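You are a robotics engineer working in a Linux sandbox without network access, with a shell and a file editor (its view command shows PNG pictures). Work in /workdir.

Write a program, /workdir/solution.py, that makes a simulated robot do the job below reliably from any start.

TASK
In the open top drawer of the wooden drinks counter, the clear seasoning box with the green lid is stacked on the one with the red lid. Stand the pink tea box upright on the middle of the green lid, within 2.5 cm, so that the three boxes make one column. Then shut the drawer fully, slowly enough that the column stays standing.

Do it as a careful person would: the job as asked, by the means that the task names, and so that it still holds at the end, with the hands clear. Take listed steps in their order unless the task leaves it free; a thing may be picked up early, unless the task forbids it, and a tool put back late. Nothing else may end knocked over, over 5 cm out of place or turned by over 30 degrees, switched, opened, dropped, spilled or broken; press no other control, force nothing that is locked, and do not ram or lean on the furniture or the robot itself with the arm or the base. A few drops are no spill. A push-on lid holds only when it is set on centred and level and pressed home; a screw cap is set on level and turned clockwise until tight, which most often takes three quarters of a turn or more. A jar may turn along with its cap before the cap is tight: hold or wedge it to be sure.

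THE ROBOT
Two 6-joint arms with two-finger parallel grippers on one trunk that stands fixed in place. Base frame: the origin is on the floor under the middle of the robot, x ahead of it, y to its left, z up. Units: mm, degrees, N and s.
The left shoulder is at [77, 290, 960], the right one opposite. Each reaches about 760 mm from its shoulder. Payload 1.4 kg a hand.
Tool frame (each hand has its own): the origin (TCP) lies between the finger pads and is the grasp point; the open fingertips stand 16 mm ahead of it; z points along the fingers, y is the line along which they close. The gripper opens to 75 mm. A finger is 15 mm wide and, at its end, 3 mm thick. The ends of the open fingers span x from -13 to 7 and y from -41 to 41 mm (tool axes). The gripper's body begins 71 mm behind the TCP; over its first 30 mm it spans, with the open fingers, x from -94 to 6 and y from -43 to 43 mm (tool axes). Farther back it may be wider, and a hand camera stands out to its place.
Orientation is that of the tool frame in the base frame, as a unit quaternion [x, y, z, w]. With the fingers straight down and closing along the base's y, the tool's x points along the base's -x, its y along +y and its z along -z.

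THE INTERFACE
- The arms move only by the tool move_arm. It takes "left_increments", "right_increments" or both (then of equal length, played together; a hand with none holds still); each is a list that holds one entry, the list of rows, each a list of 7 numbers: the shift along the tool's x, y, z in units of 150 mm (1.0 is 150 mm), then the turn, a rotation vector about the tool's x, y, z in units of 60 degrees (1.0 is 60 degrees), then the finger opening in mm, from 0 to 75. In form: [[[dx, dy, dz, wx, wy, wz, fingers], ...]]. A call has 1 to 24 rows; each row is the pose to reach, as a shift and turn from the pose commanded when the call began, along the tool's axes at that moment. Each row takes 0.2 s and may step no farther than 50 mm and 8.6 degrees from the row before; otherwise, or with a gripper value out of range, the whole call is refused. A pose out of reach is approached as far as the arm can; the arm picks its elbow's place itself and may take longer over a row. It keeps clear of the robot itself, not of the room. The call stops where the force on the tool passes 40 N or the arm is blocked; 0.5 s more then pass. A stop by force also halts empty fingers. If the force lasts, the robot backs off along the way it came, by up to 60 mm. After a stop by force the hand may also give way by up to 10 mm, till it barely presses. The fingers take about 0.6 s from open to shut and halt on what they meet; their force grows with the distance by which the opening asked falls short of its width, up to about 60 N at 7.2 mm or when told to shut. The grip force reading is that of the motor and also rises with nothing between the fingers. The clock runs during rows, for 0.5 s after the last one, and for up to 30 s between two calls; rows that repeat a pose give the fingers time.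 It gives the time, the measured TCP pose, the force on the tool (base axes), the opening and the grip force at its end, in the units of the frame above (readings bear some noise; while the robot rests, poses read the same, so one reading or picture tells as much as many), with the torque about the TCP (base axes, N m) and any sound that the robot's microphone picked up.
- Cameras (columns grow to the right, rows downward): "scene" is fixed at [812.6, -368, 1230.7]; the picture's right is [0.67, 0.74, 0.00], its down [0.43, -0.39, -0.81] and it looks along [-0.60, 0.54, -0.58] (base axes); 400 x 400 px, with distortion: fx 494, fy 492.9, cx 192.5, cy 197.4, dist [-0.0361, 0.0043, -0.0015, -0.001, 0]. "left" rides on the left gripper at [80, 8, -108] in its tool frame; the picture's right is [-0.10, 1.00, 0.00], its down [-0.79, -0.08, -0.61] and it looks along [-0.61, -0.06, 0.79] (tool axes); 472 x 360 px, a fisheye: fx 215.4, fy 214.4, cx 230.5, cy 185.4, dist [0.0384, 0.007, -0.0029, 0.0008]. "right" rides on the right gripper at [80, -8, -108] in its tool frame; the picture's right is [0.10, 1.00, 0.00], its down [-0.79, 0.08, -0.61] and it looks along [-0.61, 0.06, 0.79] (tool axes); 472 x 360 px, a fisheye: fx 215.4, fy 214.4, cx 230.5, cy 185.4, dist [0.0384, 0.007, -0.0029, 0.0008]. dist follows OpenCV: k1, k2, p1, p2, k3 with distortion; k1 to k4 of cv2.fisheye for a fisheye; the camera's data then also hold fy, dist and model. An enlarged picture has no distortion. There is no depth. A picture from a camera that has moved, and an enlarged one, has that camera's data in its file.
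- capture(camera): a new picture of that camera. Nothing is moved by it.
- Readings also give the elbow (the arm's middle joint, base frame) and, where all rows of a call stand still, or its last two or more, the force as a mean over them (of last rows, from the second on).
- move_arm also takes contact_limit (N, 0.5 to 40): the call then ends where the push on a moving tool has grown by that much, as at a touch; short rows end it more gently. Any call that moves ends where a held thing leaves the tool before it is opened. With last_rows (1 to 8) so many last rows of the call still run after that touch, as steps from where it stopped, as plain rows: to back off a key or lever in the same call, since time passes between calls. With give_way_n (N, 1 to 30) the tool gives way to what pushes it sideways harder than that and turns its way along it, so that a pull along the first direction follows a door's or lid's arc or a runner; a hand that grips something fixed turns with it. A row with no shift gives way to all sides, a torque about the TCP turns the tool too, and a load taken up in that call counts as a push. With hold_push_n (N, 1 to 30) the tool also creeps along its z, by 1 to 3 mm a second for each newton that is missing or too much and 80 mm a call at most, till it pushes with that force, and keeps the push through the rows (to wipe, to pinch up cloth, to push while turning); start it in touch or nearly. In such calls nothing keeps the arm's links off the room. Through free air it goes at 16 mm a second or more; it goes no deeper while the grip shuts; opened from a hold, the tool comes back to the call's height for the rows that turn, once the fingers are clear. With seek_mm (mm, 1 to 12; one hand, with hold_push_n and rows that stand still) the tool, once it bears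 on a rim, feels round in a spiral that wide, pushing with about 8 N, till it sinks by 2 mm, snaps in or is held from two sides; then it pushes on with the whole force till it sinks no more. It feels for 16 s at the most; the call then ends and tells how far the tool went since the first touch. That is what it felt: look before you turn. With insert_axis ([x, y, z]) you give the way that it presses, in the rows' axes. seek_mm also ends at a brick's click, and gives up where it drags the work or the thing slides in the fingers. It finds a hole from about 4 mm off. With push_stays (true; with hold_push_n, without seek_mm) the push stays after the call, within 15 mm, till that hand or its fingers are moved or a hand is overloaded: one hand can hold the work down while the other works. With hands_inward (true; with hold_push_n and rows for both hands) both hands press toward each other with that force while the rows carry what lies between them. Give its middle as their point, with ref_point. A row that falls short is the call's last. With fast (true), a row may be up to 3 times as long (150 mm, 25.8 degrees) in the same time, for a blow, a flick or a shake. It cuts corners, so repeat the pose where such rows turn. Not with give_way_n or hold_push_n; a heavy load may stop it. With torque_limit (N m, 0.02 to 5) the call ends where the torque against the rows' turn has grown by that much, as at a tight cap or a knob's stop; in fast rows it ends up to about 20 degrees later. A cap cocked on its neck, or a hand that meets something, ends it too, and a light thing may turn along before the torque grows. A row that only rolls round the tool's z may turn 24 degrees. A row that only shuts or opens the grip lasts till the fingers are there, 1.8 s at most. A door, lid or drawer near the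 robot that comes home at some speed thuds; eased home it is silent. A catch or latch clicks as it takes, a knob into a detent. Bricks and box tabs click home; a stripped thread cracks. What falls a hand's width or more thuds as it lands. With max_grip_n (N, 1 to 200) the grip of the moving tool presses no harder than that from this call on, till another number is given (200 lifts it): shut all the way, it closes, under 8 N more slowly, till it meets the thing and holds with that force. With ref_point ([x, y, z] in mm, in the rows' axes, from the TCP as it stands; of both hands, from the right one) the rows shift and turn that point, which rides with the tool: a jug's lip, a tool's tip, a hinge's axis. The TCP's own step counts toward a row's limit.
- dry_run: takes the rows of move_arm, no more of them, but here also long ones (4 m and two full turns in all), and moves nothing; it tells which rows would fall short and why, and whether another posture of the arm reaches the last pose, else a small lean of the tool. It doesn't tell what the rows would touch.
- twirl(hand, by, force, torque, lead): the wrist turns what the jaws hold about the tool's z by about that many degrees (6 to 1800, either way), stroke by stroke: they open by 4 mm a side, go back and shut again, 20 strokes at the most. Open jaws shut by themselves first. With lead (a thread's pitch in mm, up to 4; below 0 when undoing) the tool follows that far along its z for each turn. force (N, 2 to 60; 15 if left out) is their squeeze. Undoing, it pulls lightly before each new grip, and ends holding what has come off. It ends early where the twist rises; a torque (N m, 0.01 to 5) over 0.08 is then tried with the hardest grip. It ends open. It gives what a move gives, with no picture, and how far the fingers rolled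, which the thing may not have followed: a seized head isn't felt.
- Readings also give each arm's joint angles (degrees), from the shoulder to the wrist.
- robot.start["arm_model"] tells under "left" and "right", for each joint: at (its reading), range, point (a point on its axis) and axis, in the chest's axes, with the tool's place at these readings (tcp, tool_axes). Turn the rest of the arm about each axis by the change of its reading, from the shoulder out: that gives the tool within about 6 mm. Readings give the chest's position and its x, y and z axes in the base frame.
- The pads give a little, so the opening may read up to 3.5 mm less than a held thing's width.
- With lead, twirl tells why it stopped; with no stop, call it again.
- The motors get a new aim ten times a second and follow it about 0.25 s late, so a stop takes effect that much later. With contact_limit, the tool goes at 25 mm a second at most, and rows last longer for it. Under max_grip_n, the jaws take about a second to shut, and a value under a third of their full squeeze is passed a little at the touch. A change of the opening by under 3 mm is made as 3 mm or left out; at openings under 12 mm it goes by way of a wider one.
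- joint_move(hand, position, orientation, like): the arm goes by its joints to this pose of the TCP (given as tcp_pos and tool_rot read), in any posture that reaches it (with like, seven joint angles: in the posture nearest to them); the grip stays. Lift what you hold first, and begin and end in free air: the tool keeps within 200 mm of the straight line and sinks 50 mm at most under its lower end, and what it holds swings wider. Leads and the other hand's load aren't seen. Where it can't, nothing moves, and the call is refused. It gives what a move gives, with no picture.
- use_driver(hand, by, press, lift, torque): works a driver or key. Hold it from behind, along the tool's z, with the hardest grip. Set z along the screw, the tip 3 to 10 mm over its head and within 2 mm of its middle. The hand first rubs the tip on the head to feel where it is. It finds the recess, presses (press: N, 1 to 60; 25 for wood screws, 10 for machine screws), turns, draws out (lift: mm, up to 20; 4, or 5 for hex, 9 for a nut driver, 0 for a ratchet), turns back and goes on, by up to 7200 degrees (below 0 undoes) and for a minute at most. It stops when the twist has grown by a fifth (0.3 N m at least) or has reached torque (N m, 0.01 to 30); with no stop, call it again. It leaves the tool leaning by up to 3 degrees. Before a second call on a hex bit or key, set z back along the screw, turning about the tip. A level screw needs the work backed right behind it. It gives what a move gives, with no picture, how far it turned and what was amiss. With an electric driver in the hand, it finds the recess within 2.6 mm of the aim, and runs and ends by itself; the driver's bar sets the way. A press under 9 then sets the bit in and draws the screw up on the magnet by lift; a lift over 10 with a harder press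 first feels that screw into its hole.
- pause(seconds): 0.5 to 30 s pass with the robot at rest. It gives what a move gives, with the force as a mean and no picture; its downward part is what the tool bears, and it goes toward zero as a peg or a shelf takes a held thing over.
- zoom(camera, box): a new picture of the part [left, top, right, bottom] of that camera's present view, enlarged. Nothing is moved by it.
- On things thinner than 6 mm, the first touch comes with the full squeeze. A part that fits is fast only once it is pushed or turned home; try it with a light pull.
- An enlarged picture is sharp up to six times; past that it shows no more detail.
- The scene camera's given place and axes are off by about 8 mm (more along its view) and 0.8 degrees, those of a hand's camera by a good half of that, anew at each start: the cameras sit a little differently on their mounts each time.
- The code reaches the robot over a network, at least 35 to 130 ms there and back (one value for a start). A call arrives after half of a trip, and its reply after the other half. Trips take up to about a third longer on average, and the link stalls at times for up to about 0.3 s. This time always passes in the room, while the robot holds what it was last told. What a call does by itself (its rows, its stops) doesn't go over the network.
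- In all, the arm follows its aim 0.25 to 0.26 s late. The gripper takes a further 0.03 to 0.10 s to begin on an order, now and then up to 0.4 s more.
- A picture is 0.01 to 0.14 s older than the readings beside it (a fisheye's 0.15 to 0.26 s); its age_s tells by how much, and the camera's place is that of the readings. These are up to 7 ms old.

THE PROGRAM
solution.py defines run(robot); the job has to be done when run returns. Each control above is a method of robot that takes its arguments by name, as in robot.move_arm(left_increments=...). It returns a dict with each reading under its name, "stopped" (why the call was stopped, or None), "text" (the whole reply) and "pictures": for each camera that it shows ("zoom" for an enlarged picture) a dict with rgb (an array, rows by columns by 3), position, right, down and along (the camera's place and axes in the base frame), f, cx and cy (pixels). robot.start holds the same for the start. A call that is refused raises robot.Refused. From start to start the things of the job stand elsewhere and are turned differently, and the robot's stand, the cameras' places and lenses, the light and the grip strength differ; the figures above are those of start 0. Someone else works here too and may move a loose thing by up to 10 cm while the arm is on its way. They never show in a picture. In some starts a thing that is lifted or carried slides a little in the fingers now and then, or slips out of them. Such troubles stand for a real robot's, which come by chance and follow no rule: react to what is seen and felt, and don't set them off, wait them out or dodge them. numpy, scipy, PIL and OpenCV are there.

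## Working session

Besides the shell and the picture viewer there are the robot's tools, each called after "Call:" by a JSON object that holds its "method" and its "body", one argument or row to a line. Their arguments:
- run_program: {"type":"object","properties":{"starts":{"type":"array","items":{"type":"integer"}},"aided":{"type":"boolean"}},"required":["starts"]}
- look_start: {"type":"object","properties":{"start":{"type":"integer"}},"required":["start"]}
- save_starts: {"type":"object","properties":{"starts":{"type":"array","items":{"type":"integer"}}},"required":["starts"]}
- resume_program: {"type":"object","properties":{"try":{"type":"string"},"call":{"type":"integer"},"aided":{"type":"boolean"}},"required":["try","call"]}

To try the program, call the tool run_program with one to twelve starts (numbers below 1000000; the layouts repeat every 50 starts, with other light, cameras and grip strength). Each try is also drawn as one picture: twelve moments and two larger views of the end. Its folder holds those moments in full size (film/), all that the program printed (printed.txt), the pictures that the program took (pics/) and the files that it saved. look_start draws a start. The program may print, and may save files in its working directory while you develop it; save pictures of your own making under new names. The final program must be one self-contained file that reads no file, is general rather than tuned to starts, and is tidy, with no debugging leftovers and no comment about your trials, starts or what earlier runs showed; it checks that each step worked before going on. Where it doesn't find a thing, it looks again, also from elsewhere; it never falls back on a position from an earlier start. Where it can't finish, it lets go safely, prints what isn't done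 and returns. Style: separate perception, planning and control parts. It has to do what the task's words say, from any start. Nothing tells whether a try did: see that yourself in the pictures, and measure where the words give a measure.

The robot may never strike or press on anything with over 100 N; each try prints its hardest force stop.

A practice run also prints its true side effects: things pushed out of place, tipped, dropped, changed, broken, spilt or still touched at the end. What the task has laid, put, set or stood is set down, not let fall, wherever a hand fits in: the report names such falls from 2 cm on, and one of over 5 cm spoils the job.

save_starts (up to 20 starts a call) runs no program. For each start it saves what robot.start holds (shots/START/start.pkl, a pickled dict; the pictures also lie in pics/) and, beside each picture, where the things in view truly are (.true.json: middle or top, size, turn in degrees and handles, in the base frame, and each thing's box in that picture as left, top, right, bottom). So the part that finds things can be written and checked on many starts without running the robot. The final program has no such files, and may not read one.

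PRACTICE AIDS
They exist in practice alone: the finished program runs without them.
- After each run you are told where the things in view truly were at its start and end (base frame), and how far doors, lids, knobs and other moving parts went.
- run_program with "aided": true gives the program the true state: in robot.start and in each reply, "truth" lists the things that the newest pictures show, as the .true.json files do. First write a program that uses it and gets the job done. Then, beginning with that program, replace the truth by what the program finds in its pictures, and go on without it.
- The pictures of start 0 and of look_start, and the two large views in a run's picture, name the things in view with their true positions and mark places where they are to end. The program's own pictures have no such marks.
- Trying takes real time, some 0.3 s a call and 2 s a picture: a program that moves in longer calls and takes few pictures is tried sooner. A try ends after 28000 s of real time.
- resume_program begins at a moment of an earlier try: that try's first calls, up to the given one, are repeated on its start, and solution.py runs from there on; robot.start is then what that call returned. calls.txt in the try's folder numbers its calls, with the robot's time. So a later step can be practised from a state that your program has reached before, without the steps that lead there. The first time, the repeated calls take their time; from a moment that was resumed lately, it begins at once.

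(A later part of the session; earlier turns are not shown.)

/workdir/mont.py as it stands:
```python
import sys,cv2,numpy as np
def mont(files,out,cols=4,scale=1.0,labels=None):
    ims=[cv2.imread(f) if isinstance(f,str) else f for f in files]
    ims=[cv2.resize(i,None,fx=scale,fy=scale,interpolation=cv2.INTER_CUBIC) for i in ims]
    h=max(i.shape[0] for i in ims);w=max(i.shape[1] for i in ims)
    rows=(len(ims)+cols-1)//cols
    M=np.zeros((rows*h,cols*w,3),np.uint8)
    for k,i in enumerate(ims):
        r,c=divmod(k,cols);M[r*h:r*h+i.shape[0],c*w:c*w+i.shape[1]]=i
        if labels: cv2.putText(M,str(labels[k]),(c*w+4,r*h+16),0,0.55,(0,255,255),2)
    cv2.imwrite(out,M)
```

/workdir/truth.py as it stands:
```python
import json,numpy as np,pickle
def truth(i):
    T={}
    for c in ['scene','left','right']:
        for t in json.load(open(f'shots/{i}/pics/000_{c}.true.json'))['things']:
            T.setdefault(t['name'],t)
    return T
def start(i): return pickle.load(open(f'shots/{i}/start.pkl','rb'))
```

View /workdir/v/a.png

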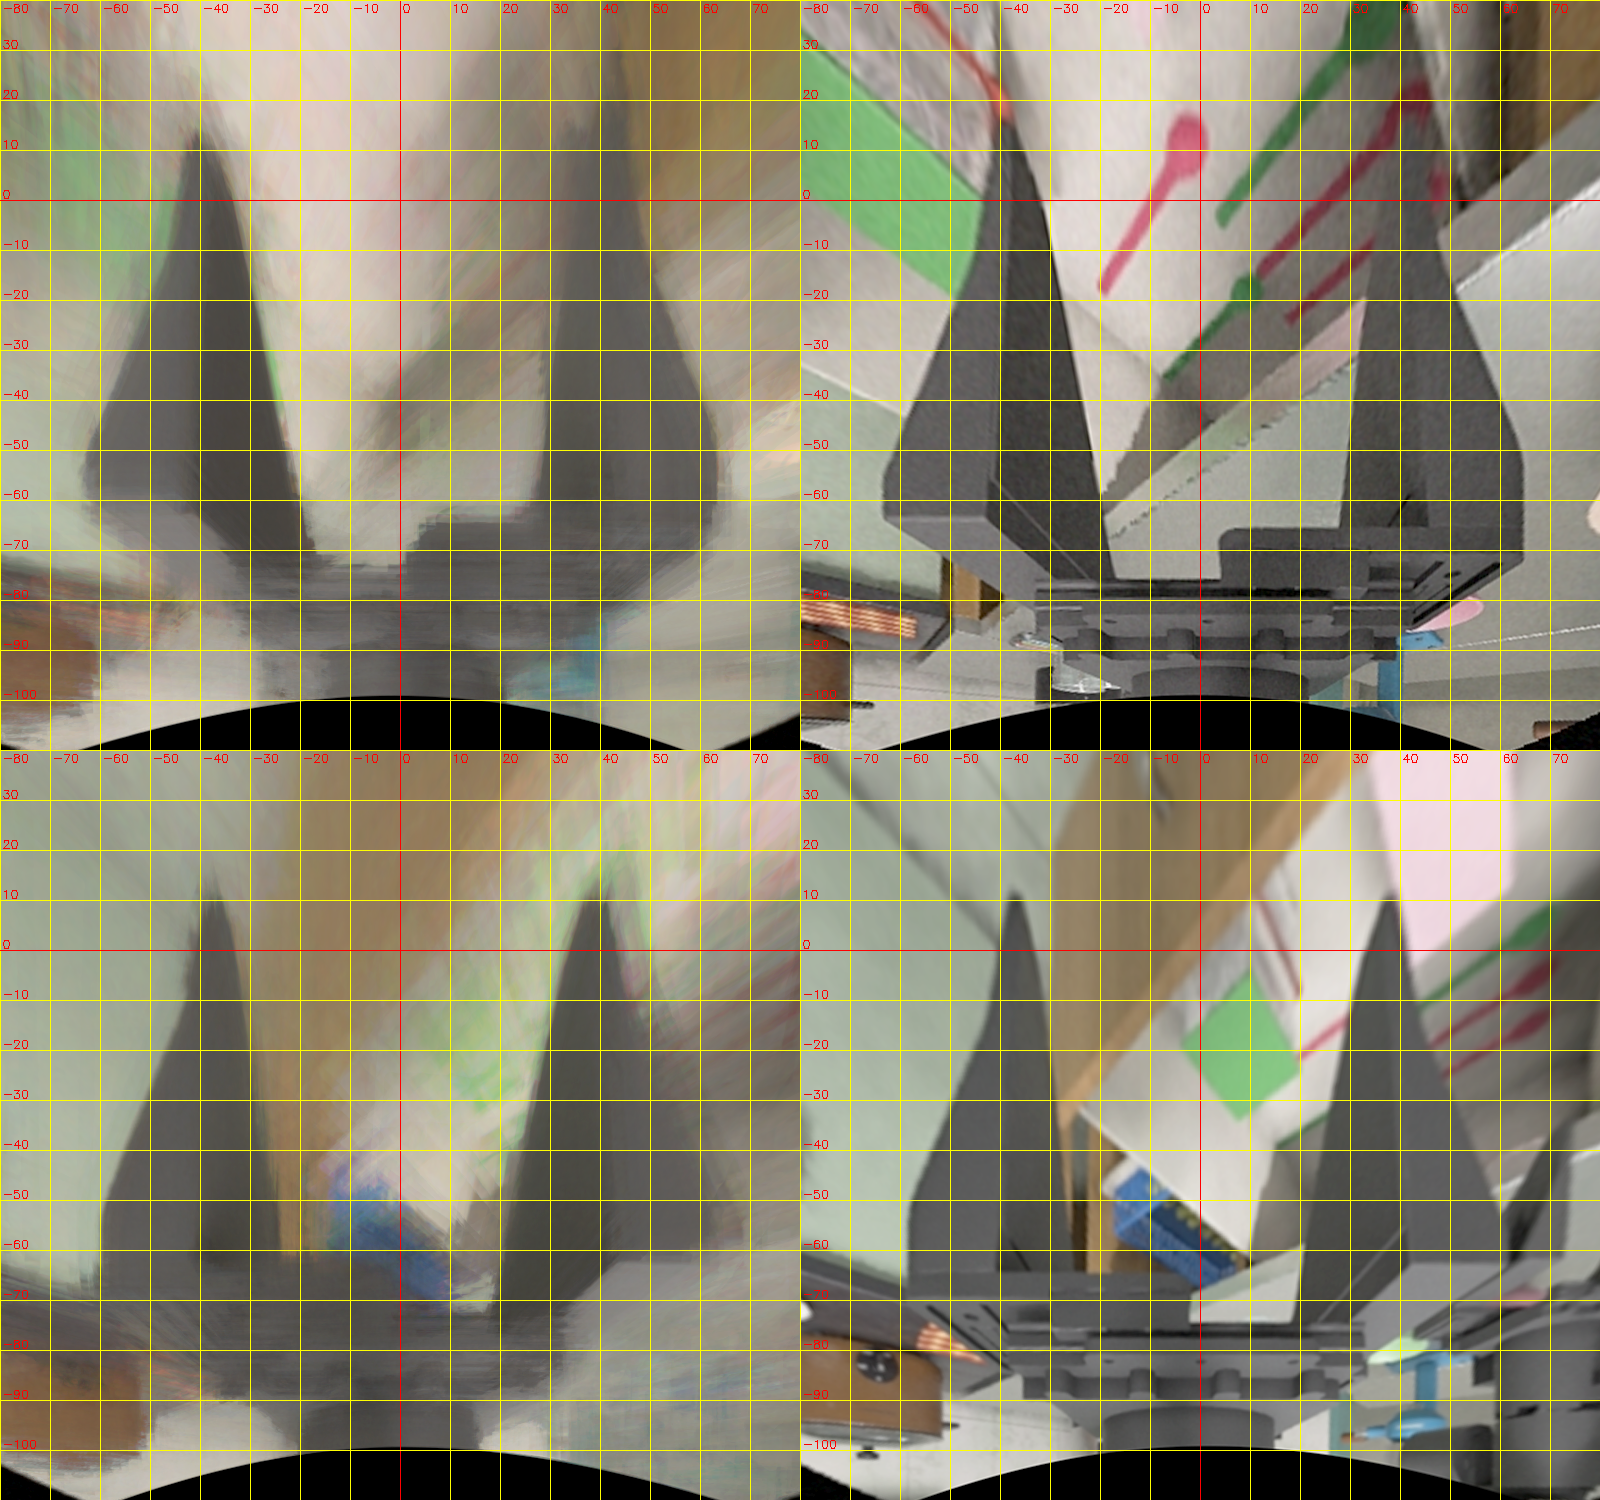

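```bash
mkdir -p /workdir/src; cd /workdir; cat > src/a_model.py <<'E'
"""Stand the pink tea box on the green-lidded seasoning box, then ease the drawer shut.

Parts: models (sizes of the things and of the hand), perception (edge fits of those
models to pictures), planning (reach and clearance), control (moves) and the job.

Lengths are in mm, angles in degrees, poses are 4 x 4 matrices. The drawer frame has its
origin on the floor under the middle of the open drawer's front face, u (x) the way that
the drawer shuts, v (y) to its left and z up.
"""
import itertools
from dataclasses import dataclass, field, replace

import cv2
import numpy as np
from scipy.spatial.transform import Rotation


class Trouble(Exception):
    """A step of the job could not be done."""


# ======================================================================================
# Models
# ======================================================================================

TEA_SIZE = (130.0, 65.0, 75.0)
LID_SIZE = (90.0, 69.0, 6.0)
LID_TOP = 721.0
FLOOR = 574.0                     # of the drawer
PANEL_THICK, PANEL_HALF, PANEL_FOOT, PANEL_TOP = 16.0, 183.0, 562.0, 796.0
INNER_HALF, WALL_THICK, WALL_TOP, DRAWER_DEPTH = 171.0, 5.0, 778.0, 440.0
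INNER_FRONT = PANEL_THICK + WALL_THICK
WORKTOP_UNDER, WORKTOP_TOP, OVERHANG = 810.0, 840.0, 20.0

OPEN = 75.0
TIP = 16.0                        # fingertips ahead of the TCP
# Outline of the open finger on the tool's +y side, as the hand's camera sees it.
FINGER_OUTER = ((6, 41.3, 12), (6, 44, 0), (6, 47.5, -12), (6, 54, -30), (6, 61, -47), (6, 62, -58))
FINGER_INNER = ((-2, 37.5, 12), (-15, 37.5, -7), (-32, 37.5, -33))


def pose(position=(0, 0, 0), axes=None):
    matrix = np.eye(4)
    matrix[:3, 3] = position
    if axes is not None:
        matrix[:3, :3] = axes
    return matrix


def turn(*vector):
    """Rotation matrix of a rotation vector."""
    return cv2.Rodrigues(np.radians(np.array(vector, float)))[0]


def turn_vector(axes):
    return Rotation.from_matrix(axes).as_rotvec(degrees=True)


def level_pose(x, y, yaw, z=0.0):
    return pose((x, y, z), turn(0, 0, yaw))


def inverse(matrix):
    return pose(-matrix[:3, 3] @ matrix[:3, :3], matrix[:3, :3].T)


def transform(matrix, points):
    return np.asarray(points, float) @ matrix[:3, :3].T + matrix[:3, 3]


def nudged(matrix, change):
    """The pose shifted by change[:3] and turned about its own origin by change[3:]."""
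    return pose(matrix[:3, 3] + change[:3], turn(*change[3:]) @ matrix[:3, :3])


def wrap(angle, period=360.0):
    return (angle + period / 2) % period - period / 2


@dataclass
class Block:
    """A cuboid: the pose of its middle and its half sizes."""
    pose: np.ndarray
    half: np.ndarray

    @staticmethod
    def spanning(xs, ys, zs):
        ends = np.array([xs, ys, zs], float)
        return Block(pose(ends.mean(1)), np.abs(ends[:, 1] - ends[:, 0]) / 2)

    def moved(self, matrix):
        return Block(matrix @ self.pose, self.half)

    def corners(self):
        return transform(self.pose, np.array(list(itertools.product((-1, 1), repeat=3))) * self.half)

    def distance(self, points):
        """Signed distance of points from the surface."""
        beyond = np.abs((points - self.pose[:3, 3]) @ self.pose[:3, :3]) - self.half
        return np.linalg.norm(np.maximum(beyond, 0), axis=-1) + np.minimum(beyond.max(-1), 0)

    def entry(self, rays):
        """Multiple of each ray from the origin at which it enters the block, or inf."""
        eye = -self.pose[:3, 3] @ self.pose[:3, :3]
        slope = 1 / (rays @ self.pose[:3, :3] + 1e-12)
        low, high = (-self.half - eye) * slope, (self.half - eye) * slope
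        enter, leave = np.minimum(low, high).max(-1), np.maximum(low, high).min(-1)
        return np.where((enter < leave) & (enter > 0), enter, np.inf)


@dataclass
class Layout:
    """What is known of the drawer and of the things in it."""
    drawer: np.ndarray                # x, y, yaw of the drawer frame in the base frame
    opening: float                    # how far the drawer stands out
    lid: np.ndarray = None            # u, v, yaw of the green lid
    tea: np.ndarray = None            # u, v, yaw of the tea box, if it rests somewhere
    tea_size: tuple = TEA_SIZE        # its length, width and height as it lies
    tea_foot: float = FLOOR

    @property
    def frame(self):
        return level_pose(*self.drawer)

    def blocks(self):
        """All known bodies by name, in the drawer frame."""
        outer, edge = INNER_HALF + WALL_THICK, self.opening - OVERHANG
        sides, heights = (PANEL_THICK, DRAWER_DEPTH), (PANEL_FOOT, WALL_TOP)
        blocks = {
            "panel": Block.spanning((0, PANEL_THICK), (-PANEL_HALF, PANEL_HALF), (PANEL_FOOT, PANEL_TOP)),
            "front": Block.spanning((PANEL_THICK, INNER_FRONT), (-outer, outer), heights),
            "left wall": Block.spanning(sides, (INNER_HALF, outer), heights),
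            "right wall": Block.spanning(sides, (-outer, -INNER_HALF), heights),
            "floor": Block.spanning(sides, (-outer, outer), (PANEL_FOOT, FLOOR)),
            "worktop": Block.spanning((edge, edge + 500), (-450, 450), (WORKTOP_UNDER, WORKTOP_TOP)),
        }
        if self.lid is not None:
            half, under = np.array(LID_SIZE) / 2, LID_TOP - LID_SIZE[2]
            blocks["lid"] = Block(level_pose(*self.lid, under + half[2]), half)
            blocks["stack"] = Block(level_pose(*self.lid, (under + FLOOR) / 2),
                                    np.array([half[0], half[1], (under - FLOOR) / 2]))
        if self.tea is not None:
            half = np.array(self.tea_size) / 2
            blocks["tea"] = Block(level_pose(*self.tea, self.tea_foot + half[2]), half)
        return blocks
E
cat > src/b_perception.py <<'E'


# ======================================================================================
# Perception
# ======================================================================================

COLOUR_OF = {"panel": "wood", "lid": "green", "tea": "pink", "left wall": "light",
             "right wall": "light", "worktop": "not wood", "fingers": "dark"}
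LEAST_STEP = {"wood": 0.07, "not wood": 0.07, "green": 0.06, "pink": 0.018, "light": 0.05, "dark": 0.07}


class View:
    """A picture with its lens, its colour maps and the part that the hand leaves free."""

    def __init__(self, picture):
        left, _, right = np.linalg.svd(np.array([picture["right"], picture["down"], picture["along"]]).T)
        self.pose = pose(picture["position"], left @ right)
        self.focal = np.array([picture["f"], picture.get("fy", picture["f"])])
        self.middle = np.array([picture["cx"], picture["cy"]])
        self.fisheye = picture.get("model") == "fisheye"
        self.dist = np.array(picture.get("dist", np.zeros(5)), float)
        self.rgb = picture["rgb"]
        red, green, blue = cv2.GaussianBlur(self.rgb.astype(np.float32), (0, 0), 0.8).transpose(2, 0, 1)
        bright = (red + green + blue) / 3 + 12
        self.free = np.zeros(bright.shape, np.uint8)
        self.free[2:-2, 2:-2] = 1
        if self.fisheye:
            rows, columns = np.indices(bright.shape)
            self.free[np.hypot(columns - self.middle[0], rows - self.middle[1]) > 1.05 * self.focal[0]] = 0
        magenta, warm = ((red + blue) / 2 - green) / bright, (red - blue) / bright
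        magenta -= np.median(magenta[self.free > 0])
        warm -= np.percentile(warm[self.free > 0], 35)
        self.magenta, self.warm = magenta, warm
        wood = np.clip(warm, 0, 0.9) * np.clip((0.2 - np.abs(magenta + 0.03)) / 0.08, 0, 1)
        self.maps = {"pink": np.clip(magenta, -0.02, 0.22), "green": np.clip(-magenta, 0.03, 0.8),
                     "wood": wood, "not wood": -wood, "light": np.log(bright), "dark": -np.log(bright)}

    def pixels(self, points):
        """Pixels of points given in the camera's frame."""
        k = self.dist
        if self.fisheye:
            radius = np.hypot(points[..., 0], points[..., 1]) + 1e-9
            angle = np.arctan2(radius, points[..., 2])
            square = angle * angle
            bent = angle * (1 + square * (k[0] + square * (k[1] + square * (k[2] + square * k[3]))))
            flat = points[..., :2] * (bent / radius)[..., None]
        else:
            flat = points[..., :2] / np.maximum(points[..., 2:], 1e-3)
            square = np.minimum((flat * flat).sum(-1, keepdims=True), 2.0)
            flat = flat * (1 + square * (k[0] + square * k[1]) + 2 * (flat @ k[[3, 2]])[..., None]) + square * k[[3, 2]]
        return flat * self.focal + self.middle

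    def rays(self, pixels):
        """Directions in the camera's frame of these pixels."""
        flat = (np.asarray(pixels, float) - self.middle) / self.focal
        guess = flat.copy()
        for _ in range(5):
            radius = np.linalg.norm(guess, axis=-1, keepdims=True) + 1e-9
            rays = np.concatenate([guess, radius / np.tan(radius) if self.fisheye else radius ** 0], -1)
            guess += flat - (self.pixels(rays) - self.middle) / self.focal
        return rays

    @staticmethod
    def sample(image, pixels):
        grid = np.clip(pixels, -9, 2000).astype(np.float32).reshape(pixels.shape[0], -1, 2)
        return cv2.remap(image, grid, None, cv2.INTER_LINEAR,
                         borderMode=cv2.BORDER_REPLICATE).reshape(pixels.shape[:-1])

    def shows(self, pixels):
        return self.sample(self.free, pixels) > 0

    def share(self, colour):
        """How surely each pixel has the colour of the lid, the tea box or the wood (0 to 1)."""
        if colour == "green":
            return np.clip((-self.magenta - 0.22) / 0.1, 0, 1)
        if colour == "pink":
            return np.clip((self.magenta - 0.055) / 0.04, 0, 1) * (self.magenta < 0.4)
        return np.clip((self.maps["wood"] - 0.22) / 0.2, 0, 1)

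    def mask_hand(self, mount, gap):
        """Mark the fingers and the hand, given the camera's pose in the tool frame."""
        shift = (0, (gap - OPEN) / 2, 0)
        finger = np.vstack([FINGER_INNER[::-1], [(2, 39, TIP + 1)], FINGER_OUTER, [(6, 62, -75), (-60, 30, -75)]])
        finger = finger + shift
        body = [(6, -60, -60), (6, 60, -60), (6, 60, -72), (6, 35, -140), (6, -35, -140), (6, -60, -72)]
        covered = np.zeros_like(self.free)
        for polygon in (finger, finger * (1, -1, 1), np.array(body, float)):
            dense = np.linspace(polygon, np.roll(polygon, -1, 0), 6, axis=1).reshape(-1, 3)
            cv2.fillPoly(covered, [self.pixels(transform(inverse(mount), dense)).round().astype(np.int32)], 1)
        reach = 2 * int(self.focal[0] / 50) + 1
        self.free[cv2.dilate(covered, np.ones((reach, reach), np.uint8)) > 0] = 0


def block_edges(name, block):
    """Edges of a block to look for: (start, end, a point on their inner side), in its own frame."""
    eye, half = inverse(block.pose)[:3, 3], block.half
    if name.endswith("wall"):
        if eye[2] < half[2] + 25:
            return []
        return [(half * (-1, side, 1), half * (0.3, side, 1), half * (0, 0, 1)) for side in (-1, 1)]
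    if name == "worktop":
        return [(half * (-1, -1, -1), half * (-1, 1, -1), half * (-1, 0, 1))]
    edges = []
    for along in range(3):
        first, second = (along + 1) % 3, (along + 2) % 3
        for a, b in itertools.product((-1, 1), repeat=2):
            if (a * eye[first] > half[first]) != (b * eye[second] > half[second]):
                ends = np.zeros((2, 3))
                ends[:, first], ends[:, second], ends[:, along] = a, b, (-1, 1)
                edges.append((*(ends * half), np.zeros(3)))
    return edges


def finger_edges():
    edges = []
    for side in ((1, 1, 1), (1, -1, 1)):
        for line, inward in ((FINGER_OUTER, (0, -5, 0)), (FINGER_INNER, (0, 5, 0))):
            line = np.array(line, float)
            edges += [(a * side, b * side, (a + inward) * side) for a, b in zip(line, line[1:])]
        edges.append((np.array((6, 38.3, TIP)) * side, np.array((6, 40.3, TIP)) * side, np.array((6, 39, 0)) * side))
    return edges


class Outline:
    """Points along the visible edges of blocks that are given in the camera's frame."""

    def __init__(self, view, blocks):
        self.view = view
        self.points, pixels, normals, weights, names = {}, [], [], [], []
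        for name, block in blocks.items():
            if name not in COLOUR_OF:
                continue
            edges = finger_edges() if name == "fingers" else block_edges(name, block)
            if not edges:
                continue
            local, step, inner = self._along(edges, 2.0 if name == "fingers" else 4.0)
            points = transform(block.pose, local)
            at = view.pixels(points)
            tangent = view.pixels(transform(block.pose, local + step)) - at
            spacing = np.linalg.norm(tangent, axis=1) + 1e-9
            normal = tangent[:, ::-1] * (1, -1) / spacing[:, None]
            inward = view.pixels(transform(block.pose, local + 0.02 * inner)) - at
            normal *= -np.sign((inward * normal).sum(1))[:, None]
            seen = (points[:, 2] > 5) & view.shows(at) & (spacing > 0.5)
            for other, obstacle in blocks.items():
                if other not in (name, "fingers"):
                    seen &= obstacle.entry(points) > 1 - 4 / np.linalg.norm(points, axis=1)
            if seen.any():
                self.points[name] = local[seen]
                pixels.append(at[seen])
                normals.append(normal[seen])
                weights.append(np.minimum(spacing[seen] / 8, 1))
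                names += [name] * seen.sum()
        self.names = np.array(names)
        if names:
            self.pixels, self.normals, self.weights = np.vstack(pixels), np.vstack(normals), np.hstack(weights)

    @staticmethod
    def _along(edges, spacing):
        points, steps, inner = [], [], []
        for start, end, inside in edges:
            count = max(1, int(np.linalg.norm(end - start) / spacing))
            step = (end - start) / count
            points.append(start + step * (np.arange(count) + 0.5)[:, None])
            steps.append(np.tile(step, (count, 1)))
            inner.append(inside - points[-1])
        return np.vstack(points), np.vstack(steps), np.vstack(inner)

    def placed(self, blocks):
        return np.vstack([transform(blocks[name].pose, local) for name, local in self.points.items()])

    def contrast(self, inner, outer):
        """Fall of each point's colour from inner to outer pixels, in its least steps."""
        fall = np.zeros(inner.shape[:-1])
        for name in self.points:
            own, colour = self.names == name, COLOUR_OF[name]
            image = self.view.maps[colour]
            fall[own] = (View.sample(image, inner[own]) - View.sample(image, outer[own])) / LEAST_STEP[colour]
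        return fall * (self.view.shows(inner) & self.view.shows(outer))

    def search(self, radius):
        """Offset along its normal of the picture's edge at each point; nan where there is none."""
        offsets = np.arange(-radius - 0.5, radius + 0.6, 0.5)
        normal = self.normals[:, None]
        line = self.pixels[:, None] + offsets[:, None] * normal
        aside = normal[..., ::-1] * (1.5, -1.5)
        fall = sum(self.contrast(line + k * aside - normal, line + k * aside + normal) for k in (-1, 0, 1)) / 3
        before, peak, after = fall[:, :-2], fall[:, 1:-1], fall[:, 2:]
        merit = np.where((peak >= before) & (peak > after) & (peak > 1), peak, 0)
        best = np.argmax(merit * np.exp(-(offsets[1:-1] / radius) ** 2), axis=1)
        rows = np.arange(len(best))
        before, peak, after = before[rows, best], peak[rows, best], after[rows, best]
        fine = 0.25 * (before - after) / np.minimum(before - 2 * peak + after, -1e-9)
        return np.where(merit[rows, best] > 0, offsets[1:-1][best] + fine, np.nan)


@dataclass
class Fit:
    """Fitted values, and for each body the edge length (px) due to be seen and the part that was."""
    values: np.ndarray
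    due: dict = field(default_factory=dict)
    found: dict = field(default_factory=dict)

    def support(self, name):
        return self.found.get(name, 0.0) / max(self.due.get(name, 0.0), 1.0)

    def confirms(self, name, least=0.6):
        return self.found.get(name, 0.0) > 50 and self.support(name) > least

    def denies(self, name):
        return self.due.get(name, 0.0) > 80 and self.support(name) < 0.6


def fit_edges(view, scene, spread, radii, start=None):
    """Values near zero (by spread) for which the blocks of scene(values) lie on the picture's edges."""
    spread = np.array(spread, float)
    values = np.zeros(len(spread)) if start is None else np.array(start, float)
    loose = np.flatnonzero(spread)
    for radius in radii:
        blocks = scene(values)
        outline = Outline(view, blocks)
        if not outline.points:
            return Fit(values)
        offsets = outline.search(radius)
        hit = np.isfinite(offsets)
        slopes = np.zeros((len(offsets), len(loose)))
        for column, index in enumerate(loose):
            changed = values + 0.01 * (np.arange(len(values)) == index)
            moved = view.pixels(outline.placed(scene(changed))) - outline.pixels
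            slopes[:, column] = (moved * outline.normals).sum(1) / 0.01
        slopes, prior, step = slopes[hit], spread[loose] ** -2, np.zeros(len(loose))
        for scale in np.geomspace(radius, max(0.7, radius / 4), 5):
            weights = outline.weights[hit] / (1 + ((offsets[hit] - slopes @ step) / scale) ** 2) ** 2
            step = np.linalg.solve(slopes.T @ (slopes * weights[:, None]) + np.diag(prior),
                                   slopes.T @ (weights * offsets[hit]) - prior * values[loose])
        values[loose] += step
    fit, outline = Fit(values), Outline(view, scene(values))
    if outline.points:
        close = np.abs(outline.search(3)) < 2.0
        for name in outline.points:
            lengths = 8 * outline.weights * (outline.names == name)
            fit.due[name], fit.found[name] = lengths.sum(), lengths[close].sum()
    return fit


def find_mount(picture, tool):
    """Pose of a hand's camera in its tool frame, from the outline of the open fingers."""
    view = View(picture)
    given = inverse(tool) @ view.pose

    def scene(values):
        return {"fingers": Block(inverse(nudged(given, values)), np.zeros(3))}

    spread = (3, 3, 3, 0.4, 0.4, 0.4)
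    fits = [fit_edges(view, scene, spread, (8, 6, 4, 3, 2), (0, y, z, 0, 0, 0))
            for y, z in ((0, 0), (-4, -3), (4, -3), (-4, 3), (4, 3))]
    best = max(fits, key=lambda fit: fit.support("fingers"))
    return nudged(given, best.values) if best.confirms("fingers") else None
E
cat src/a_model.py src/b_perception.py > sol.py
cat > dbg.py <<'E'
from sol import *
import sol
from truth import *
from mont import mont
np.set_printoptions(suppress=True,precision=1,linewidth=170)
def toolpose(r,h): return pose(r[h+'_tcp_pos'],Rotation.from_quat(r[h+'_tool_rot']).as_matrix())
def draw(view,blocks,s=2):
    im=cv2.resize(np.ascontiguousarray(view.rgb[...,::-1]),None,fx=s,fy=s,interpolation=cv2.INTER_CUBIC)
    o=Outline(view,blocks)
    if o.points:
        off=o.search(3)
        for p,f in zip(o.pixels,off):
            cv2.circle(im,tuple(((p+.5)*s).astype(int).tolist()),1,(255,255,0) if abs(f)<2 else (0,0,255),-1)
    return im
def truelayout(T):
    d=T['top drawer of the drinks counter'];u=-np.array(d['axis']);u/=np.linalg.norm(u);H=np.array(d['handles'][0])+28*u
    yaw=np.degrees(np.arctan2(u[1],u[0]));L=Layout(np.array([H[0],H[1],yaw]),d['now']);inv=inverse(L.frame)
    if 'lid of the sugar box' in T:L.lid=np.array([*transform(inv,T['lid of the sugar box']['centre'])[:2],wrap(T['sugar box']['yaw']-90-yaw,180) if 'sugar box' in T else 0])
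    if 'lotus tea box' in T:t=T['lotus tea box'];L.tea=np.array([*transform(inv,t['centre'])[:2],wrap(t['yaw']-yaw,180)])
    return L
E
cat > t1.py <<'E'
from dbg import *
from scipy.optimize import least_squares
import time
D=[(h,start(i)) for i in range(30) for h in('left','right')]
for it in range(4):
    res=[];M=[];ims=[]
    for h,S in D:
        T=toolpose(S,h);m=find_mount(S['pictures'][h],T);v=View(S['pictures'][h]);g=inverse(T)@v.pose
        if m is None:print('none');continue
        M.append(np.r_[m[:3,3]-g[:3,3],turn_vector(m[:3,:3]@g[:3,:3].T)]);res.append((v,m,g))
    M=np.array(M);print(M.mean(0),M.std(0),M[::2].mean(0),M[1::2].mean(0))
    obs=[]
    for v,m,g in res:
        b={'fingers':Block(inverse(m),np.zeros(3))};o=Outline(v,b);off=o.search(3);obs.append((o,off))
        if len(ims)<6:ims.append(draw(v,b)[250:650,150:800])
    print('support',np.sort([np.mean(np.abs(f)<2) for o,f in obs])[[0,1,5,30]]*100)
    O0,I0=np.array(sol.FINGER_OUTER,float),np.array(sol.FINGER_INNER,float)
    def setp(p):
        O=O0.copy();I=I0.copy();O[:,1]+=p[:len(O)];I[:,0]+=p[len(O):len(O)+len(I)];I[1:,1]+=p[len(O)+len(I):];return O,I
    n=len(O0)+2*len(I0)-1
    def shift(P,p):
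        O,I=setp(p);Q=P.copy();out=(P[:,0]>5.9)&(P[:,2]<15);inn=P[:,0]<5.9;sg=np.sign(P[:,1])
        Q[out,1]+=sg[out]*np.interp(-P[out,2],-O0[:,2],(O-O0)[:,1]);Q[inn,0]+=np.interp(-P[inn,2],-I0[:,2],(I-I0)[:,0]);Q[inn,1]+=sg[inn]*np.interp(-P[inn,2],-I0[:,2],(I-I0)[:,1]);return Q
    A=np.eye(n)*.01;B=np.zeros(n)
    for (v,m,g),(o,off),mm in zip(res,obs,M):
        ok=np.abs(off)<2;P=o.points['fingers'][ok];f=lambda p,c:((v.pixels(transform(inverse(nudged(m,c)),shift(P,p)))-o.pixels[ok])*o.normals[ok]).sum(1)
        Jp=np.array([f(np.eye(n)[k]*.01,np.zeros(6))/.01 for k in range(n)]).T;Jc=np.array([f(np.zeros(n),np.eye(6)[k]*.01)/.01 for k in range(6)]).T
        Pr=np.diag(np.array([3,3,3,.4,.4,.4])**-2);Hc=np.linalg.inv(Jc.T@Jc+Pr);r=off[ok]
        A+=Jp.T@Jp-Jp.T@Jc@Hc@Jc.T@Jp;B+=Jp.T@r-Jp.T@Jc@Hc@(Jc.T@r-Pr@mm)
    O,I=setp(np.linalg.solve(A,B));sol.FINGER_OUTER=O;sol.FINGER_INNER=I;print(O.round(1).tolist(),I.round(1).tolist())
mont(ims,'v/a.png',3)
E
time python3 t1.py
```

```text
[ 1.1 -0.8 -2.5 -0.1  0.   0.1] [3.4 2.6 3.2 0.1 0.1 0.1] [ 0.6  0.1 -2.7 -0.   0.   0. ] [ 1.7 -1.7 -2.3 -0.1  0.   0.1]
support [66.1 70.2 74.2 89.5]
[[6.0, 41.5, 12.0], [6.0, 43.6, 0.0], [6.0, 46.0, -12.0], [6.0, 53.6, -30.0], [6.0, 60.6, -47.0], [6.0, 62.1, -58.0]] [[-4.4, 37.5, 12.0], [-21.2, 37.7, -7.0], [-46.1, 39.7, -33.0]]
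[-0.1 -0.8 -0.3 -0.1  0.   0.1] [3.8 2.5 4.2 0.2 0.1 0.1] [-1.   0.1  0.3 -0.1  0.   0.1] [ 0.7 -1.7 -0.9 -0.2  0.   0.1]
support [75.  75.8 84.8 93.2]
[[6.0, 41.3, 12.0], [6.0, 43.4, 0.0], [6.0, 45.8, -12.0], [6.0, 53.4, -30.0], [6.0, 60.6, -47.0], [6.0, 62.1, -58.0]] [[-6.3, 37.5, 12.0], [-22.4, 37.8, -7.0], [-52.4, 40.9, -33.0]]
[-0.5 -0.8  0.6 -0.1 -0.   0.1] [3.8 2.5 4.2 0.2 0.1 0.1] [-1.3  0.1  1.2 -0.1 -0.   0.1] [ 0.3 -1.7 -0.  -0.2  0.   0.1]
support [75.4 76.9 84.3 94. ]
[[6.0, 41.3, 12.0], [6.0, 43.3, 0.0], [6.0, 45.8, -12.0], [6.0, 53.4, -30.0], [6.0, 60.6, -47.0], [6.0, 62.4, -58.0]] [[-6.5, 37.5, 12.0], [-23.2, 37.9, -7.0], [-52.9, 41.0, -33.0]]
[-0.5 -0.8  0.7 -0.1 -0.   0.1] [3.8 2.5 4.2 0.2 0.1 0.1] [-1.3  0.1  1.3 -0.1 -0.   0.1] [ 0.3 -1.7  0.1 -0.2 -0.   0.1]
support [75.4 76.9 83.6 93.3]
[[6.0, 41.3, 12.0], [6.0, 43.4, 0.0], [6.0, 45.9, -12.0], [6.0, 53.5, -30.0], [6.0, 60.6, -47.0], [6.0, 62.5, -58.0]] [[-6.5, 37.5, 12.0], [-23.4, 38.0, -7.0], [-53.1, 41.0, -33.0]]
real	0m14.431s
user	0m13.330s
sys	0m1.061s
```

View /workdir/v/a.png

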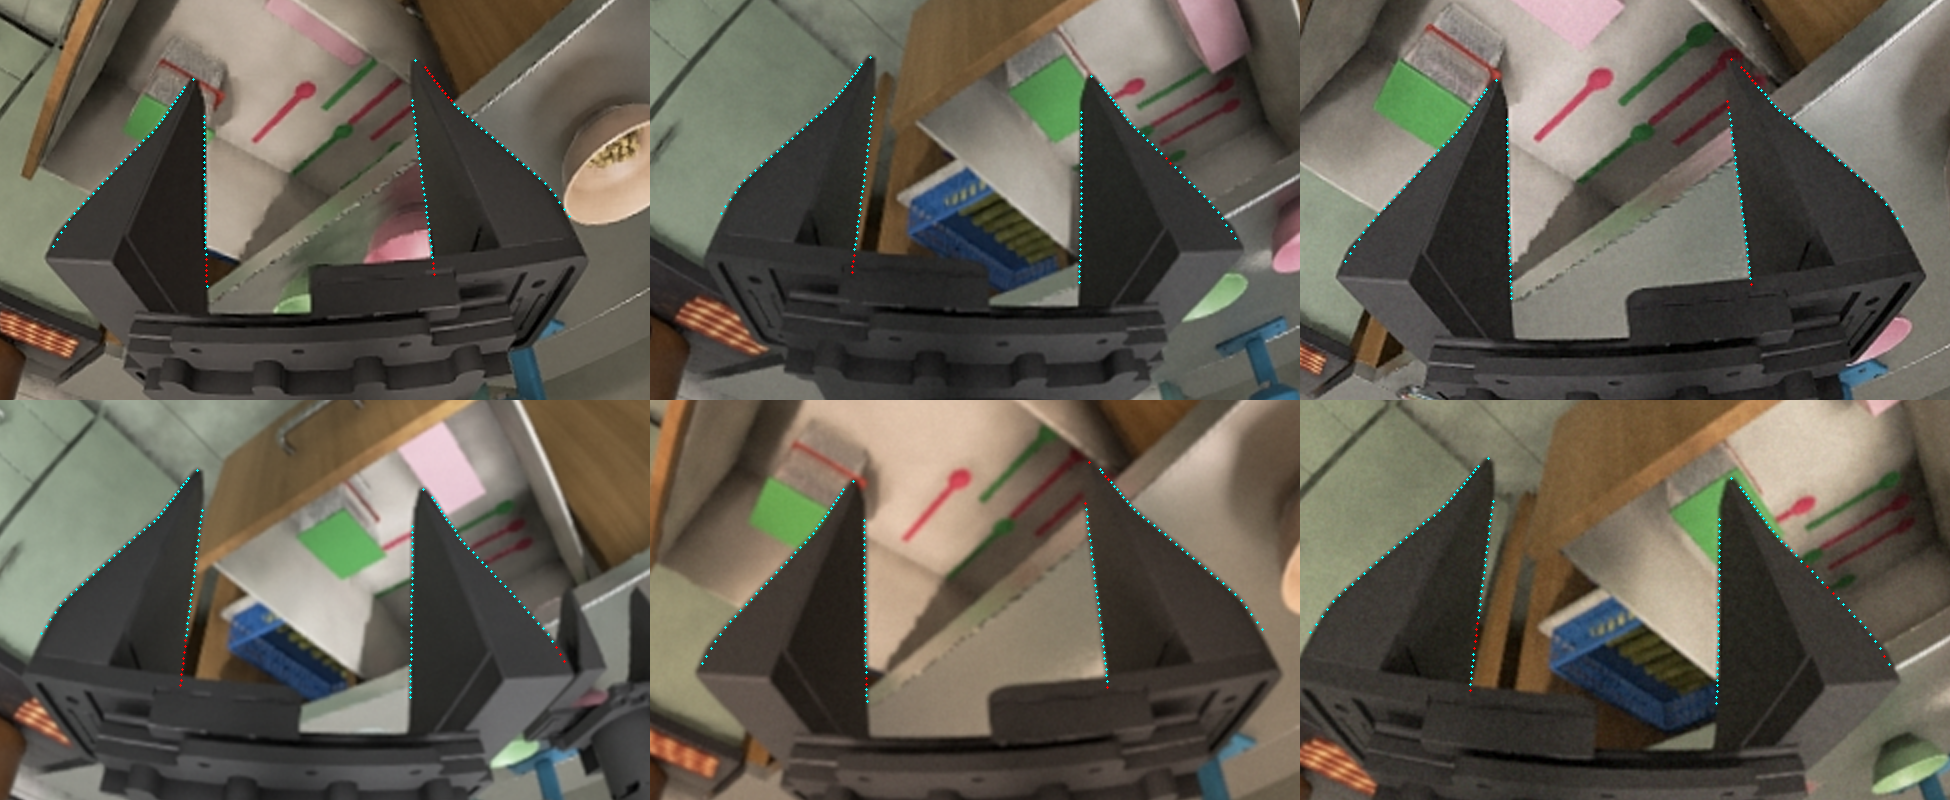

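```bash
cd /workdir; python3 - <<'E'
s=open('src/a_model.py').read()
a=s.index('FINGER_OUTER =');b=s.index('def pose(')
s=s[:a]+'''FINGER_OUTER = ((6, 41.3, 12), (6, 43.4, 0), (6, 45.9, -12), (6, 53.5, -30), (6, 60.6, -47), (6, 62.5, -58))
FINGER_INNER = ((4, 37.8, 15), (-6.5, 37.5, 12), (-23.4, 38, -7), (-50, 40.7, -30))


'''+s[b:]
open('src/a_model.py','w').write(s)
E
cat > src/c_find.py <<'E'


def seen_from(camera, layout):
    """The layout's blocks in the frame of a camera that stands at this pose in the base frame."""
    into = inverse(camera) @ layout.frame
    return {name: block.moved(into) for name, block in layout.blocks().items()}


def drawer_candidates(view, camera, count=6):
    """Likely drawer poses: a wooden strip at the panel's height, with the green lid behind it."""
    cell, reach = 4.0, 100
    xs, ys = np.meshgrid(np.arange(-100, 1100, cell), np.arange(-800, 800, cell))

    def plan(colour, height):
        points = transform(inverse(camera), np.stack([xs, ys, np.full(xs.shape, height)], -1))
        pixels = view.pixels(points)
        seen = view.shows(pixels) & (points[..., 2] > 0)
        return (View.sample(view.share(colour), pixels) * seen).astype(np.float32), seen.astype(np.float32)

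    wood, seen = plan("wood", PANEL_TOP)
    wood -= 0.5 * seen
    green = cv2.blur(plan("green", LID_TOP)[0], (13, 13))
    green = np.minimum(2 * cv2.dilate(green, np.ones((45, 45), np.uint8)), 1)
    dx, dy = np.meshgrid(*[np.arange(-reach, reach + 1) * cell] * 2)
    found = []
    for yaw in range(-110, 111, 3):
        cos, sin = np.cos(np.radians(yaw)), np.sin(np.radians(yaw))
        u, v = cos * dx + sin * dy, np.abs(cos * dy - sin * dx)
        strip = (u >= 0) & (u <= PANEL_THICK)
        regions = ((1.0, strip & (v < PANEL_HALF)), (-0.3, strip & (v > PANEL_HALF + 8) & (v < PANEL_HALF + 40)),
                   (-0.6, (u > 28) & (u < 50) & (v < INNER_HALF)), (-0.4, (u > 50) & (u < 230) & (v < 130)))
        kernel = sum(weight * region / region.sum() for weight, region in regions).astype(np.float32)
        score = cv2.filter2D(wood, -1, kernel, borderType=cv2.BORDER_CONSTANT)
        score += 0.5 * np.roll(green, (-round(140 * sin / cell), -round(140 * cos / cell)), (0, 1))
        score[(np.hypot(xs, ys) > 750) | (xs * cos + ys * sin < 50)] = -9
        best = np.unravel_index(score.argmax(), score.shape)
        found.append((score[best], np.array([xs[best], ys[best], yaw], float)))
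    chosen = []
    for _, drawer in sorted(found, key=lambda item: -item[0]):
        if all(np.hypot(*(drawer - other)[:2]) > 25 or abs(drawer[2] - other[2]) > 5 for other in chosen):
            chosen.append(drawer)
    return chosen[:count]


def search_block(view, camera, layout, name, rests):
    """Best (score, place, size, foot) for the lid or the tea box, of the rests (size, foot) it may have."""
    into = inverse(camera) @ layout.frame
    eye = inverse(into)
    share = view.share(COLOUR_OF[name]) * view.free
    pixels = np.argwhere(view.free[::2, ::2])[:, ::-1] * 2
    rays, shares = view.rays(pixels), share[pixels[:, 1], pixels[:, 0]]
    others = [block for other, block in seen_from(camera, layout).items()
              if other not in (name, "floor") and not (name == "lid" and other == "stack")]
    hidden_from = np.min([block.entry(rays) for block in others], axis=0)
    downward = rays @ eye[:3, :3].T
    labels = cv2.connectedComponents((share > 0.5).astype(np.uint8))[1][pixels[:, 1], pixels[:, 0]]
    best = None
    for size, foot in rests:
        half = np.array(size) / 2
        depth = (foot + 1.5 * half[2] - eye[2, 3]) / np.minimum(downward[:, 2], -1e-3)
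        spots = eye[:2, 3] + downward[:, :2] * depth[:, None]
        inside = (np.abs(spots[:, 1]) < INNER_HALF + 25) & (np.abs(spots[:, 0] - 200) < 210) & (depth > 0)
        areas = np.bincount(labels[inside & (labels > 0)], minlength=1)
        for label in np.argsort(-areas)[:2]:
            if areas[label] < 25:
                continue
            middle = spots[inside & (labels == label)].mean(0)
            near = np.flatnonzero(np.linalg.norm(spots - middle, axis=1) < 170)
            stride = 1 + len(near) // 1200
            near = near[::stride]

            def score(place):
                block = Block(level_pose(*place, foot + half[2]), half)
                corners = block.corners()
                if np.abs(corners[:, 1]).max() > INNER_HALF + 14 or corners[:, 0].min() < INNER_FRONT - 14:
                    return -np.inf
                hit = block.moved(into).entry(rays[near]) < hidden_from[near]
                return stride * (2 * shares[near][hit] - 1).sum()

            steps = (-36, -18, 0, 18, 36)
            places = [np.array([*(middle + (du, dv)), yaw])
                      for du in steps for dv in steps for yaw in range(-90, 90, 15)]
            place = max(places, key=score)
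            for step in (8, 4, 4, 2):
                place = max((place + step * np.array(way) * (1, 1, 0.7)
                             for way in itertools.product((0, -1, 1), repeat=3)), key=score)
            if score(place) > max(15, best[0] * 1.03 if best else 0):
                best = (score(place), place, size, foot)
    return best


def aim_camera(view, camera, layout, span):
    """The camera's pose turned, by up to span, so that the drawer's outlines fit roughly."""
    outline = Outline(view, seen_from(camera, layout))
    if not outline.points:
        return camera
    points = outline.placed(seen_from(camera, layout))
    steps = np.arange(-span, span + 0.1, 1.0)
    turns = np.array(list(itertools.product(steps, steps, steps[::2])))
    moved = view.pixels(np.einsum("kji,nj->nki", Rotation.from_rotvec(turns, degrees=True).as_matrix(), points))
    across = 0.015 * view.focal[0] * outline.normals[:, None]
    fall = np.clip(outline.contrast(moved - across, moved + across), -4, 4)
    weights = outline.weights * np.where(np.isin(outline.names, ("lid", "tea", "panel")), 1.0, 0.2)
    score = weights @ fall / weights.sum() - 0.002 * (turns ** 2).sum(1)
    return camera @ pose(axes=turn(*turns[score.argmax()]))


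def refine(view, camera, layout, camera_spread, drawer_spread=(0, 0, 0), opening_spread=2.0, thing_spread=2.0,
           radii=(8, 6, 4, 3, 2.5)):
    """Camera pose and layout, adjusted within their spreads to the edges in the picture."""
    def changed(values):
        return nudged(camera, values[:6]), replace(
            layout, drawer=layout.drawer + values[6:9], opening=layout.opening + values[9],
            lid=None if layout.lid is None else layout.lid + values[10:13],
            tea=None if layout.tea is None else layout.tea + values[13:16])

    spread = np.r_[np.repeat(camera_spread, 3), drawer_spread, opening_spread,
                   np.array([1, 1, 0.7]) * thing_spread, np.array([2, 2, 1.5]) * thing_spread]
    fit = fit_edges(view, lambda values: seen_from(*changed(values)), spread, radii)
    return (*changed(fit.values), fit)


def with_lid(view, camera, layout):
    found = search_block(view, camera, replace(layout, tea=None), "lid", [(LID_SIZE, LID_TOP - LID_SIZE[2])])
    return replace(layout, lid=found[1]) if found else layout


def with_tea(view, camera, layout, rests=((TEA_SIZE, FLOOR),)):
    found = search_block(view, camera, layout, "tea", rests)
    return replace(layout, tea=found[1], tea_size=found[2], tea_foot=found[3]) if found else layout


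def find_drawer(view, camera, spread):
    """The layout and the camera's pose from one picture and nothing else, or None."""
    best = None
    for drawer in drawer_candidates(view, camera):
        layout = with_lid(view, camera, Layout(drawer, 300.0))
        if layout.lid is None:
            continue
        result = refine(view, camera, layout, spread, (20, 20, 4), 30, 10, (10, 8, 6, 4, 3, 2.5))
        fit = result[2]
        merit = sum(fit.found.values()) - 0.3 * sum(fit.due.values())
        if fit.confirms("panel", 0.4) and fit.confirms("lid") and (best is None or merit > best[0]):
            best = (merit, result)
    return best and best[1]
E
cat src/a_model.py src/b_perception.py src/c_find.py > sol.py
cat > t2.py <<'E'
from dbg import *
import time,sys
ims=[]
for i in range(30):
    S=start(i);TL=truelayout(truth(i));t0=time.time()
    v=View(S['pictures']['scene']);r=find_drawer(v,v.pose,(6,.6))
    if r is None:print(i,'none');ims.append(draw(v,seen_from(v.pose,TL),1));continue
    cam,L,f=r;L=with_tea(v,cam,L);cam,L,f=refine(v,cam,L,(2,.2),(3,3,1),5,4)
    print(i,'dr',L.drawer-TL.drawer,round(L.opening),'lid',L.lid-TL.lid,'tea',None if L.tea is None else L.tea-TL.tea,{k[:5]:round(float(f.support(k)),2) for k in f.due},round(time.time()-t0,1))
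    ims.append(draw(v,seen_from(cam,L),1))
mont(ims[:15],'v/a.png',5)
E
python3 t2.py
```

```text
0 dr [-12.4   4.7  -0.1] 299 lid [1.3 0.2 0.9] tea [-0.2  7.2  1.6] {'panel': 0.94, 'left ': 0.78, 'right': 1.0, 'workt': 0.33, 'lid': 1.0, 'tea': 1.0} 1.7
1 dr [-4.3 -5.1 -0.4] 302 lid [ 5.1 -1.5 -0. ] tea [ 2.9  5.3 -2. ] {'panel': 0.96, 'left ': 0.86, 'right': 0.91, 'workt': 0.21, 'lid': 0.79, 'tea': 0.96} 1.9
2 dr [ 9.2 -3.2  1.6] 306 lid [ 6.9 -1.  -0.5] tea [ 8.7  5.1 -0.1] {'panel': 0.86, 'left ': 0.88, 'right': 0.96, 'workt': 0.39, 'lid': 0.79, 'tea': 0.85} 1.4
3 dr [-5.4  9.9 -0.4] 302 lid [ 1.4 -0.5  0.1] tea [4.4 5.6 0.6] {'panel': 0.91, 'left ': 0.94, 'right': 0.91, 'workt': 0.27, 'lid': 0.8, 'tea': 0.91} 1.9
4 dr [-14.5  -1.8  -0.3] 298 lid [ 0.7 -1.   0.4] tea [ 1.7  6.6 -1. ] {'panel': 0.88, 'left ': 0.76, 'right': 0.99, 'workt': 0.43, 'lid': 0.95, 'tea': 0.86} 1.8
5 dr [-6.4 -6.5  0.1] 301 lid [ 4.7 -1.   0.1] tea [ 0.8  3.8 -1.2] {'panel': 0.81, 'left ': 0.79, 'right': 0.89, 'workt': 0.35, 'lid': 0.76, 'tea': 0.97} 1.8
6 dr [ 3.4 -4.9 -0.7] 304 lid [ 2.6 -1.5  0.5] tea [ 4.5  4.9 -2. ] {'panel': 0.89, 'left ': 0.95, 'right': 0.93, 'workt': 0.38, 'lid': 1.0, 'tea': 1.0} 1.8
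7 dr [ -9.4 -19.4  -0.3] 297 lid [ 0.3 -1.1 -0.1] tea [ 0.9  3.5 -0.5] {'panel': 0.81, 'left ': 0.26, 'right': 0.98, 'workt': 0.35, 'lid': 1.0, 'tea': 0.99} 1.9
8 dr [ -6.3 -12.2  -0.3] 304 lid [ 2.5 -0.5  0.3] tea [ 5.3  5.8 -0.1] {'panel': 0.97, 'left ': 0.85, 'right': 0.98, 'workt': 0.28, 'lid': 1.0, 'tea': 1.0} 1.9
9 dr [-2.4 -7.6 -0.1] 305 lid [ 3.4 -1.3  0.4] tea [ 2.7  2.3 -1. ] {'panel': 0.89, 'left ': 0.28, 'right': 0.85, 'workt': 0.18, 'lid': 1.0, 'tea': 1.0} 1.9
10 dr [ 2.4 10.6  0.3] 304 lid [ 1.8 -3.   1.6] tea [6.5 7.2 0.6] {'panel': 0.97, 'left ': 0.59, 'right': 0.98, 'workt': 0.46, 'lid': 1.0, 'tea': 0.93} 1.9
11 dr [ 3.9 -4.4 -0.2] 302 lid [ 1.  -0.2  0.1] tea [ 2.7  4.8 -0.4] {'panel': 0.96, 'left ': 0.7, 'right': 0.97, 'workt': 0.35, 'lid': 0.79, 'tea': 0.94} 1.8
12 dr [ 154.1 -128.7    1. ] 313 lid [  3.8 202.2  -1.2] tea None {'panel': 0.64, 'left ': 0.21, 'workt': 0.33, 'lid': 0.95} 1.6
13 dr [-13.7   3.7   0.3] 301 lid [ 0.5 -3.2 -2.1] tea [3.9 8.4 0.8] {'panel': 0.99, 'left ': 0.63, 'right': 0.99, 'workt': 0.6, 'lid': 1.0, 'tea': 0.92} 1.7
14 dr [18.4  2.4 -0.5] 304 lid [ 2.9 -1.6  1.6] tea [10.7  7.  -5.2] {'panel': 0.99, 'left ': 0.95, 'right': 0.75, 'workt': 0.5, 'lid': 0.89, 'tea': 0.83} 1.7
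15 dr [ 22.9 -38.1  -0.3] 304 lid [ 2.2 44.6  0. ] tea [ 3.6 49.4 -0.3] {'panel': 0.64, 'left ': 0.05, 'right': 0.61, 'workt': 0.56, 'lid': 1.0, 'tea': 1.0} 1.8
16 dr [-10.   11.5   0.1] 303 lid [ 2.4 -0.9  0.3] tea [ 5.2  7.5 -2.5] {'panel': 0.79, 'left ': 0.66, 'right': 0.73, 'workt': 0.22, 'lid': 0.97, 'tea': 0.97} 1.8
17 dr [-3.7  0.1 -0.1] 302 lid [ 5.3 -0.8  0.1] tea [-0.9  5.1 -1.8] {'panel': 0.78, 'left ': 0.81, 'right': 0.83, 'workt': 0.3, 'lid': 0.8, 'tea': 0.83} 1.7
18 dr [ 21.  -49.2   0. ] 297 lid [-0.8 56.7  0.5] tea [-2.3 59.  -0.1] {'panel': 0.65, 'left ': 0.13, 'right': 0.49, 'workt': 0.02, 'lid': 1.0, 'tea': 1.0} 1.9
19 none
20 dr [-15.2  -2.4  -0.2] 301 lid [ 1.9 -1.  -0.2] tea [3.3 3.2 1.6] {'panel': 0.89, 'left ': 0.5, 'right': 0.82, 'workt': 0.19, 'lid': 1.0, 'tea': 0.73} 2.0
21 dr [-11.8   9.3  -1.2] 299 lid [ 2.2  0.4 -0. ] tea [ 0.2  4.9 -0.7] {'panel': 0.89, 'left ': 0.84, 'right': 0.95, 'workt': 0.36, 'lid': 0.94, 'tea': 0.99} 1.9
22 dr [ -6.1 -12.7  -0.6] 306 lid [ 0.7 -1.7 -0.8] tea [ 5.4  1.6 -0.3] {'panel': 0.99, 'left ': 0.84, 'right': 0.95, 'workt': 0.38, 'lid': 0.79, 'tea': 0.97} 1.5
23 dr [-11.9   1.   -1. ] 302 lid [ 2.9 -0.9  0.5] tea [-0.   2.4 -1.5] {'panel': 0.95, 'left ': 0.85, 'right': 1.0, 'workt': 0.43, 'lid': 1.0, 'tea': 0.99} 1.7
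24 dr [-15.3   2.    0.1] 303 lid [ 3.2 -0.7  0.2] tea [ 4.2  5.3 -0.5] {'panel': 0.91, 'left ': 0.88, 'right': 0.91, 'workt': 0.45, 'lid': 1.0, 'tea': 1.0} 1.8
25 none
26 dr [ 38.7 -59.    0.6] 299 lid [ 0.3 64.1 -0.5] tea [ 1.2 64.7  0. ] {'panel': 0.5, 'left ': 0.16, 'right': 0.33, 'workt': 0.44, 'lid': 1.0, 'tea': 0.99} 1.9
27 dr [  86.4 -121.6   -0.4] 298 lid [  0.1 138.5  -0.1] tea [ -4.2 111.8  -7.5] {'panel': 0.65, 'left ': 0.44, 'right': 0.75, 'workt': 0.36, 'lid': 1.0, 'tea': 0.26} 1.9
28 dr [-16.7 -28.4   0.4] 293 lid [-1.6 -1.9  0.4] tea [-1.7 -1.6 -0.2] {'panel': 0.85, 'left ': 0.03, 'right': 0.87, 'workt': 0.5, 'lid': 1.0, 'tea': 1.0} 1.9
29 dr [-3.8 -7.2  0.4] 303 lid [ 2.2 -0.9  0.1] tea [ 3.5  4.2 -0.3] {'panel': 1.0, 'left ': 0.89, 'right': 1.0, 'workt': 0.46, 'lid': 1.0, 'tea': 1.0} 1.8
```

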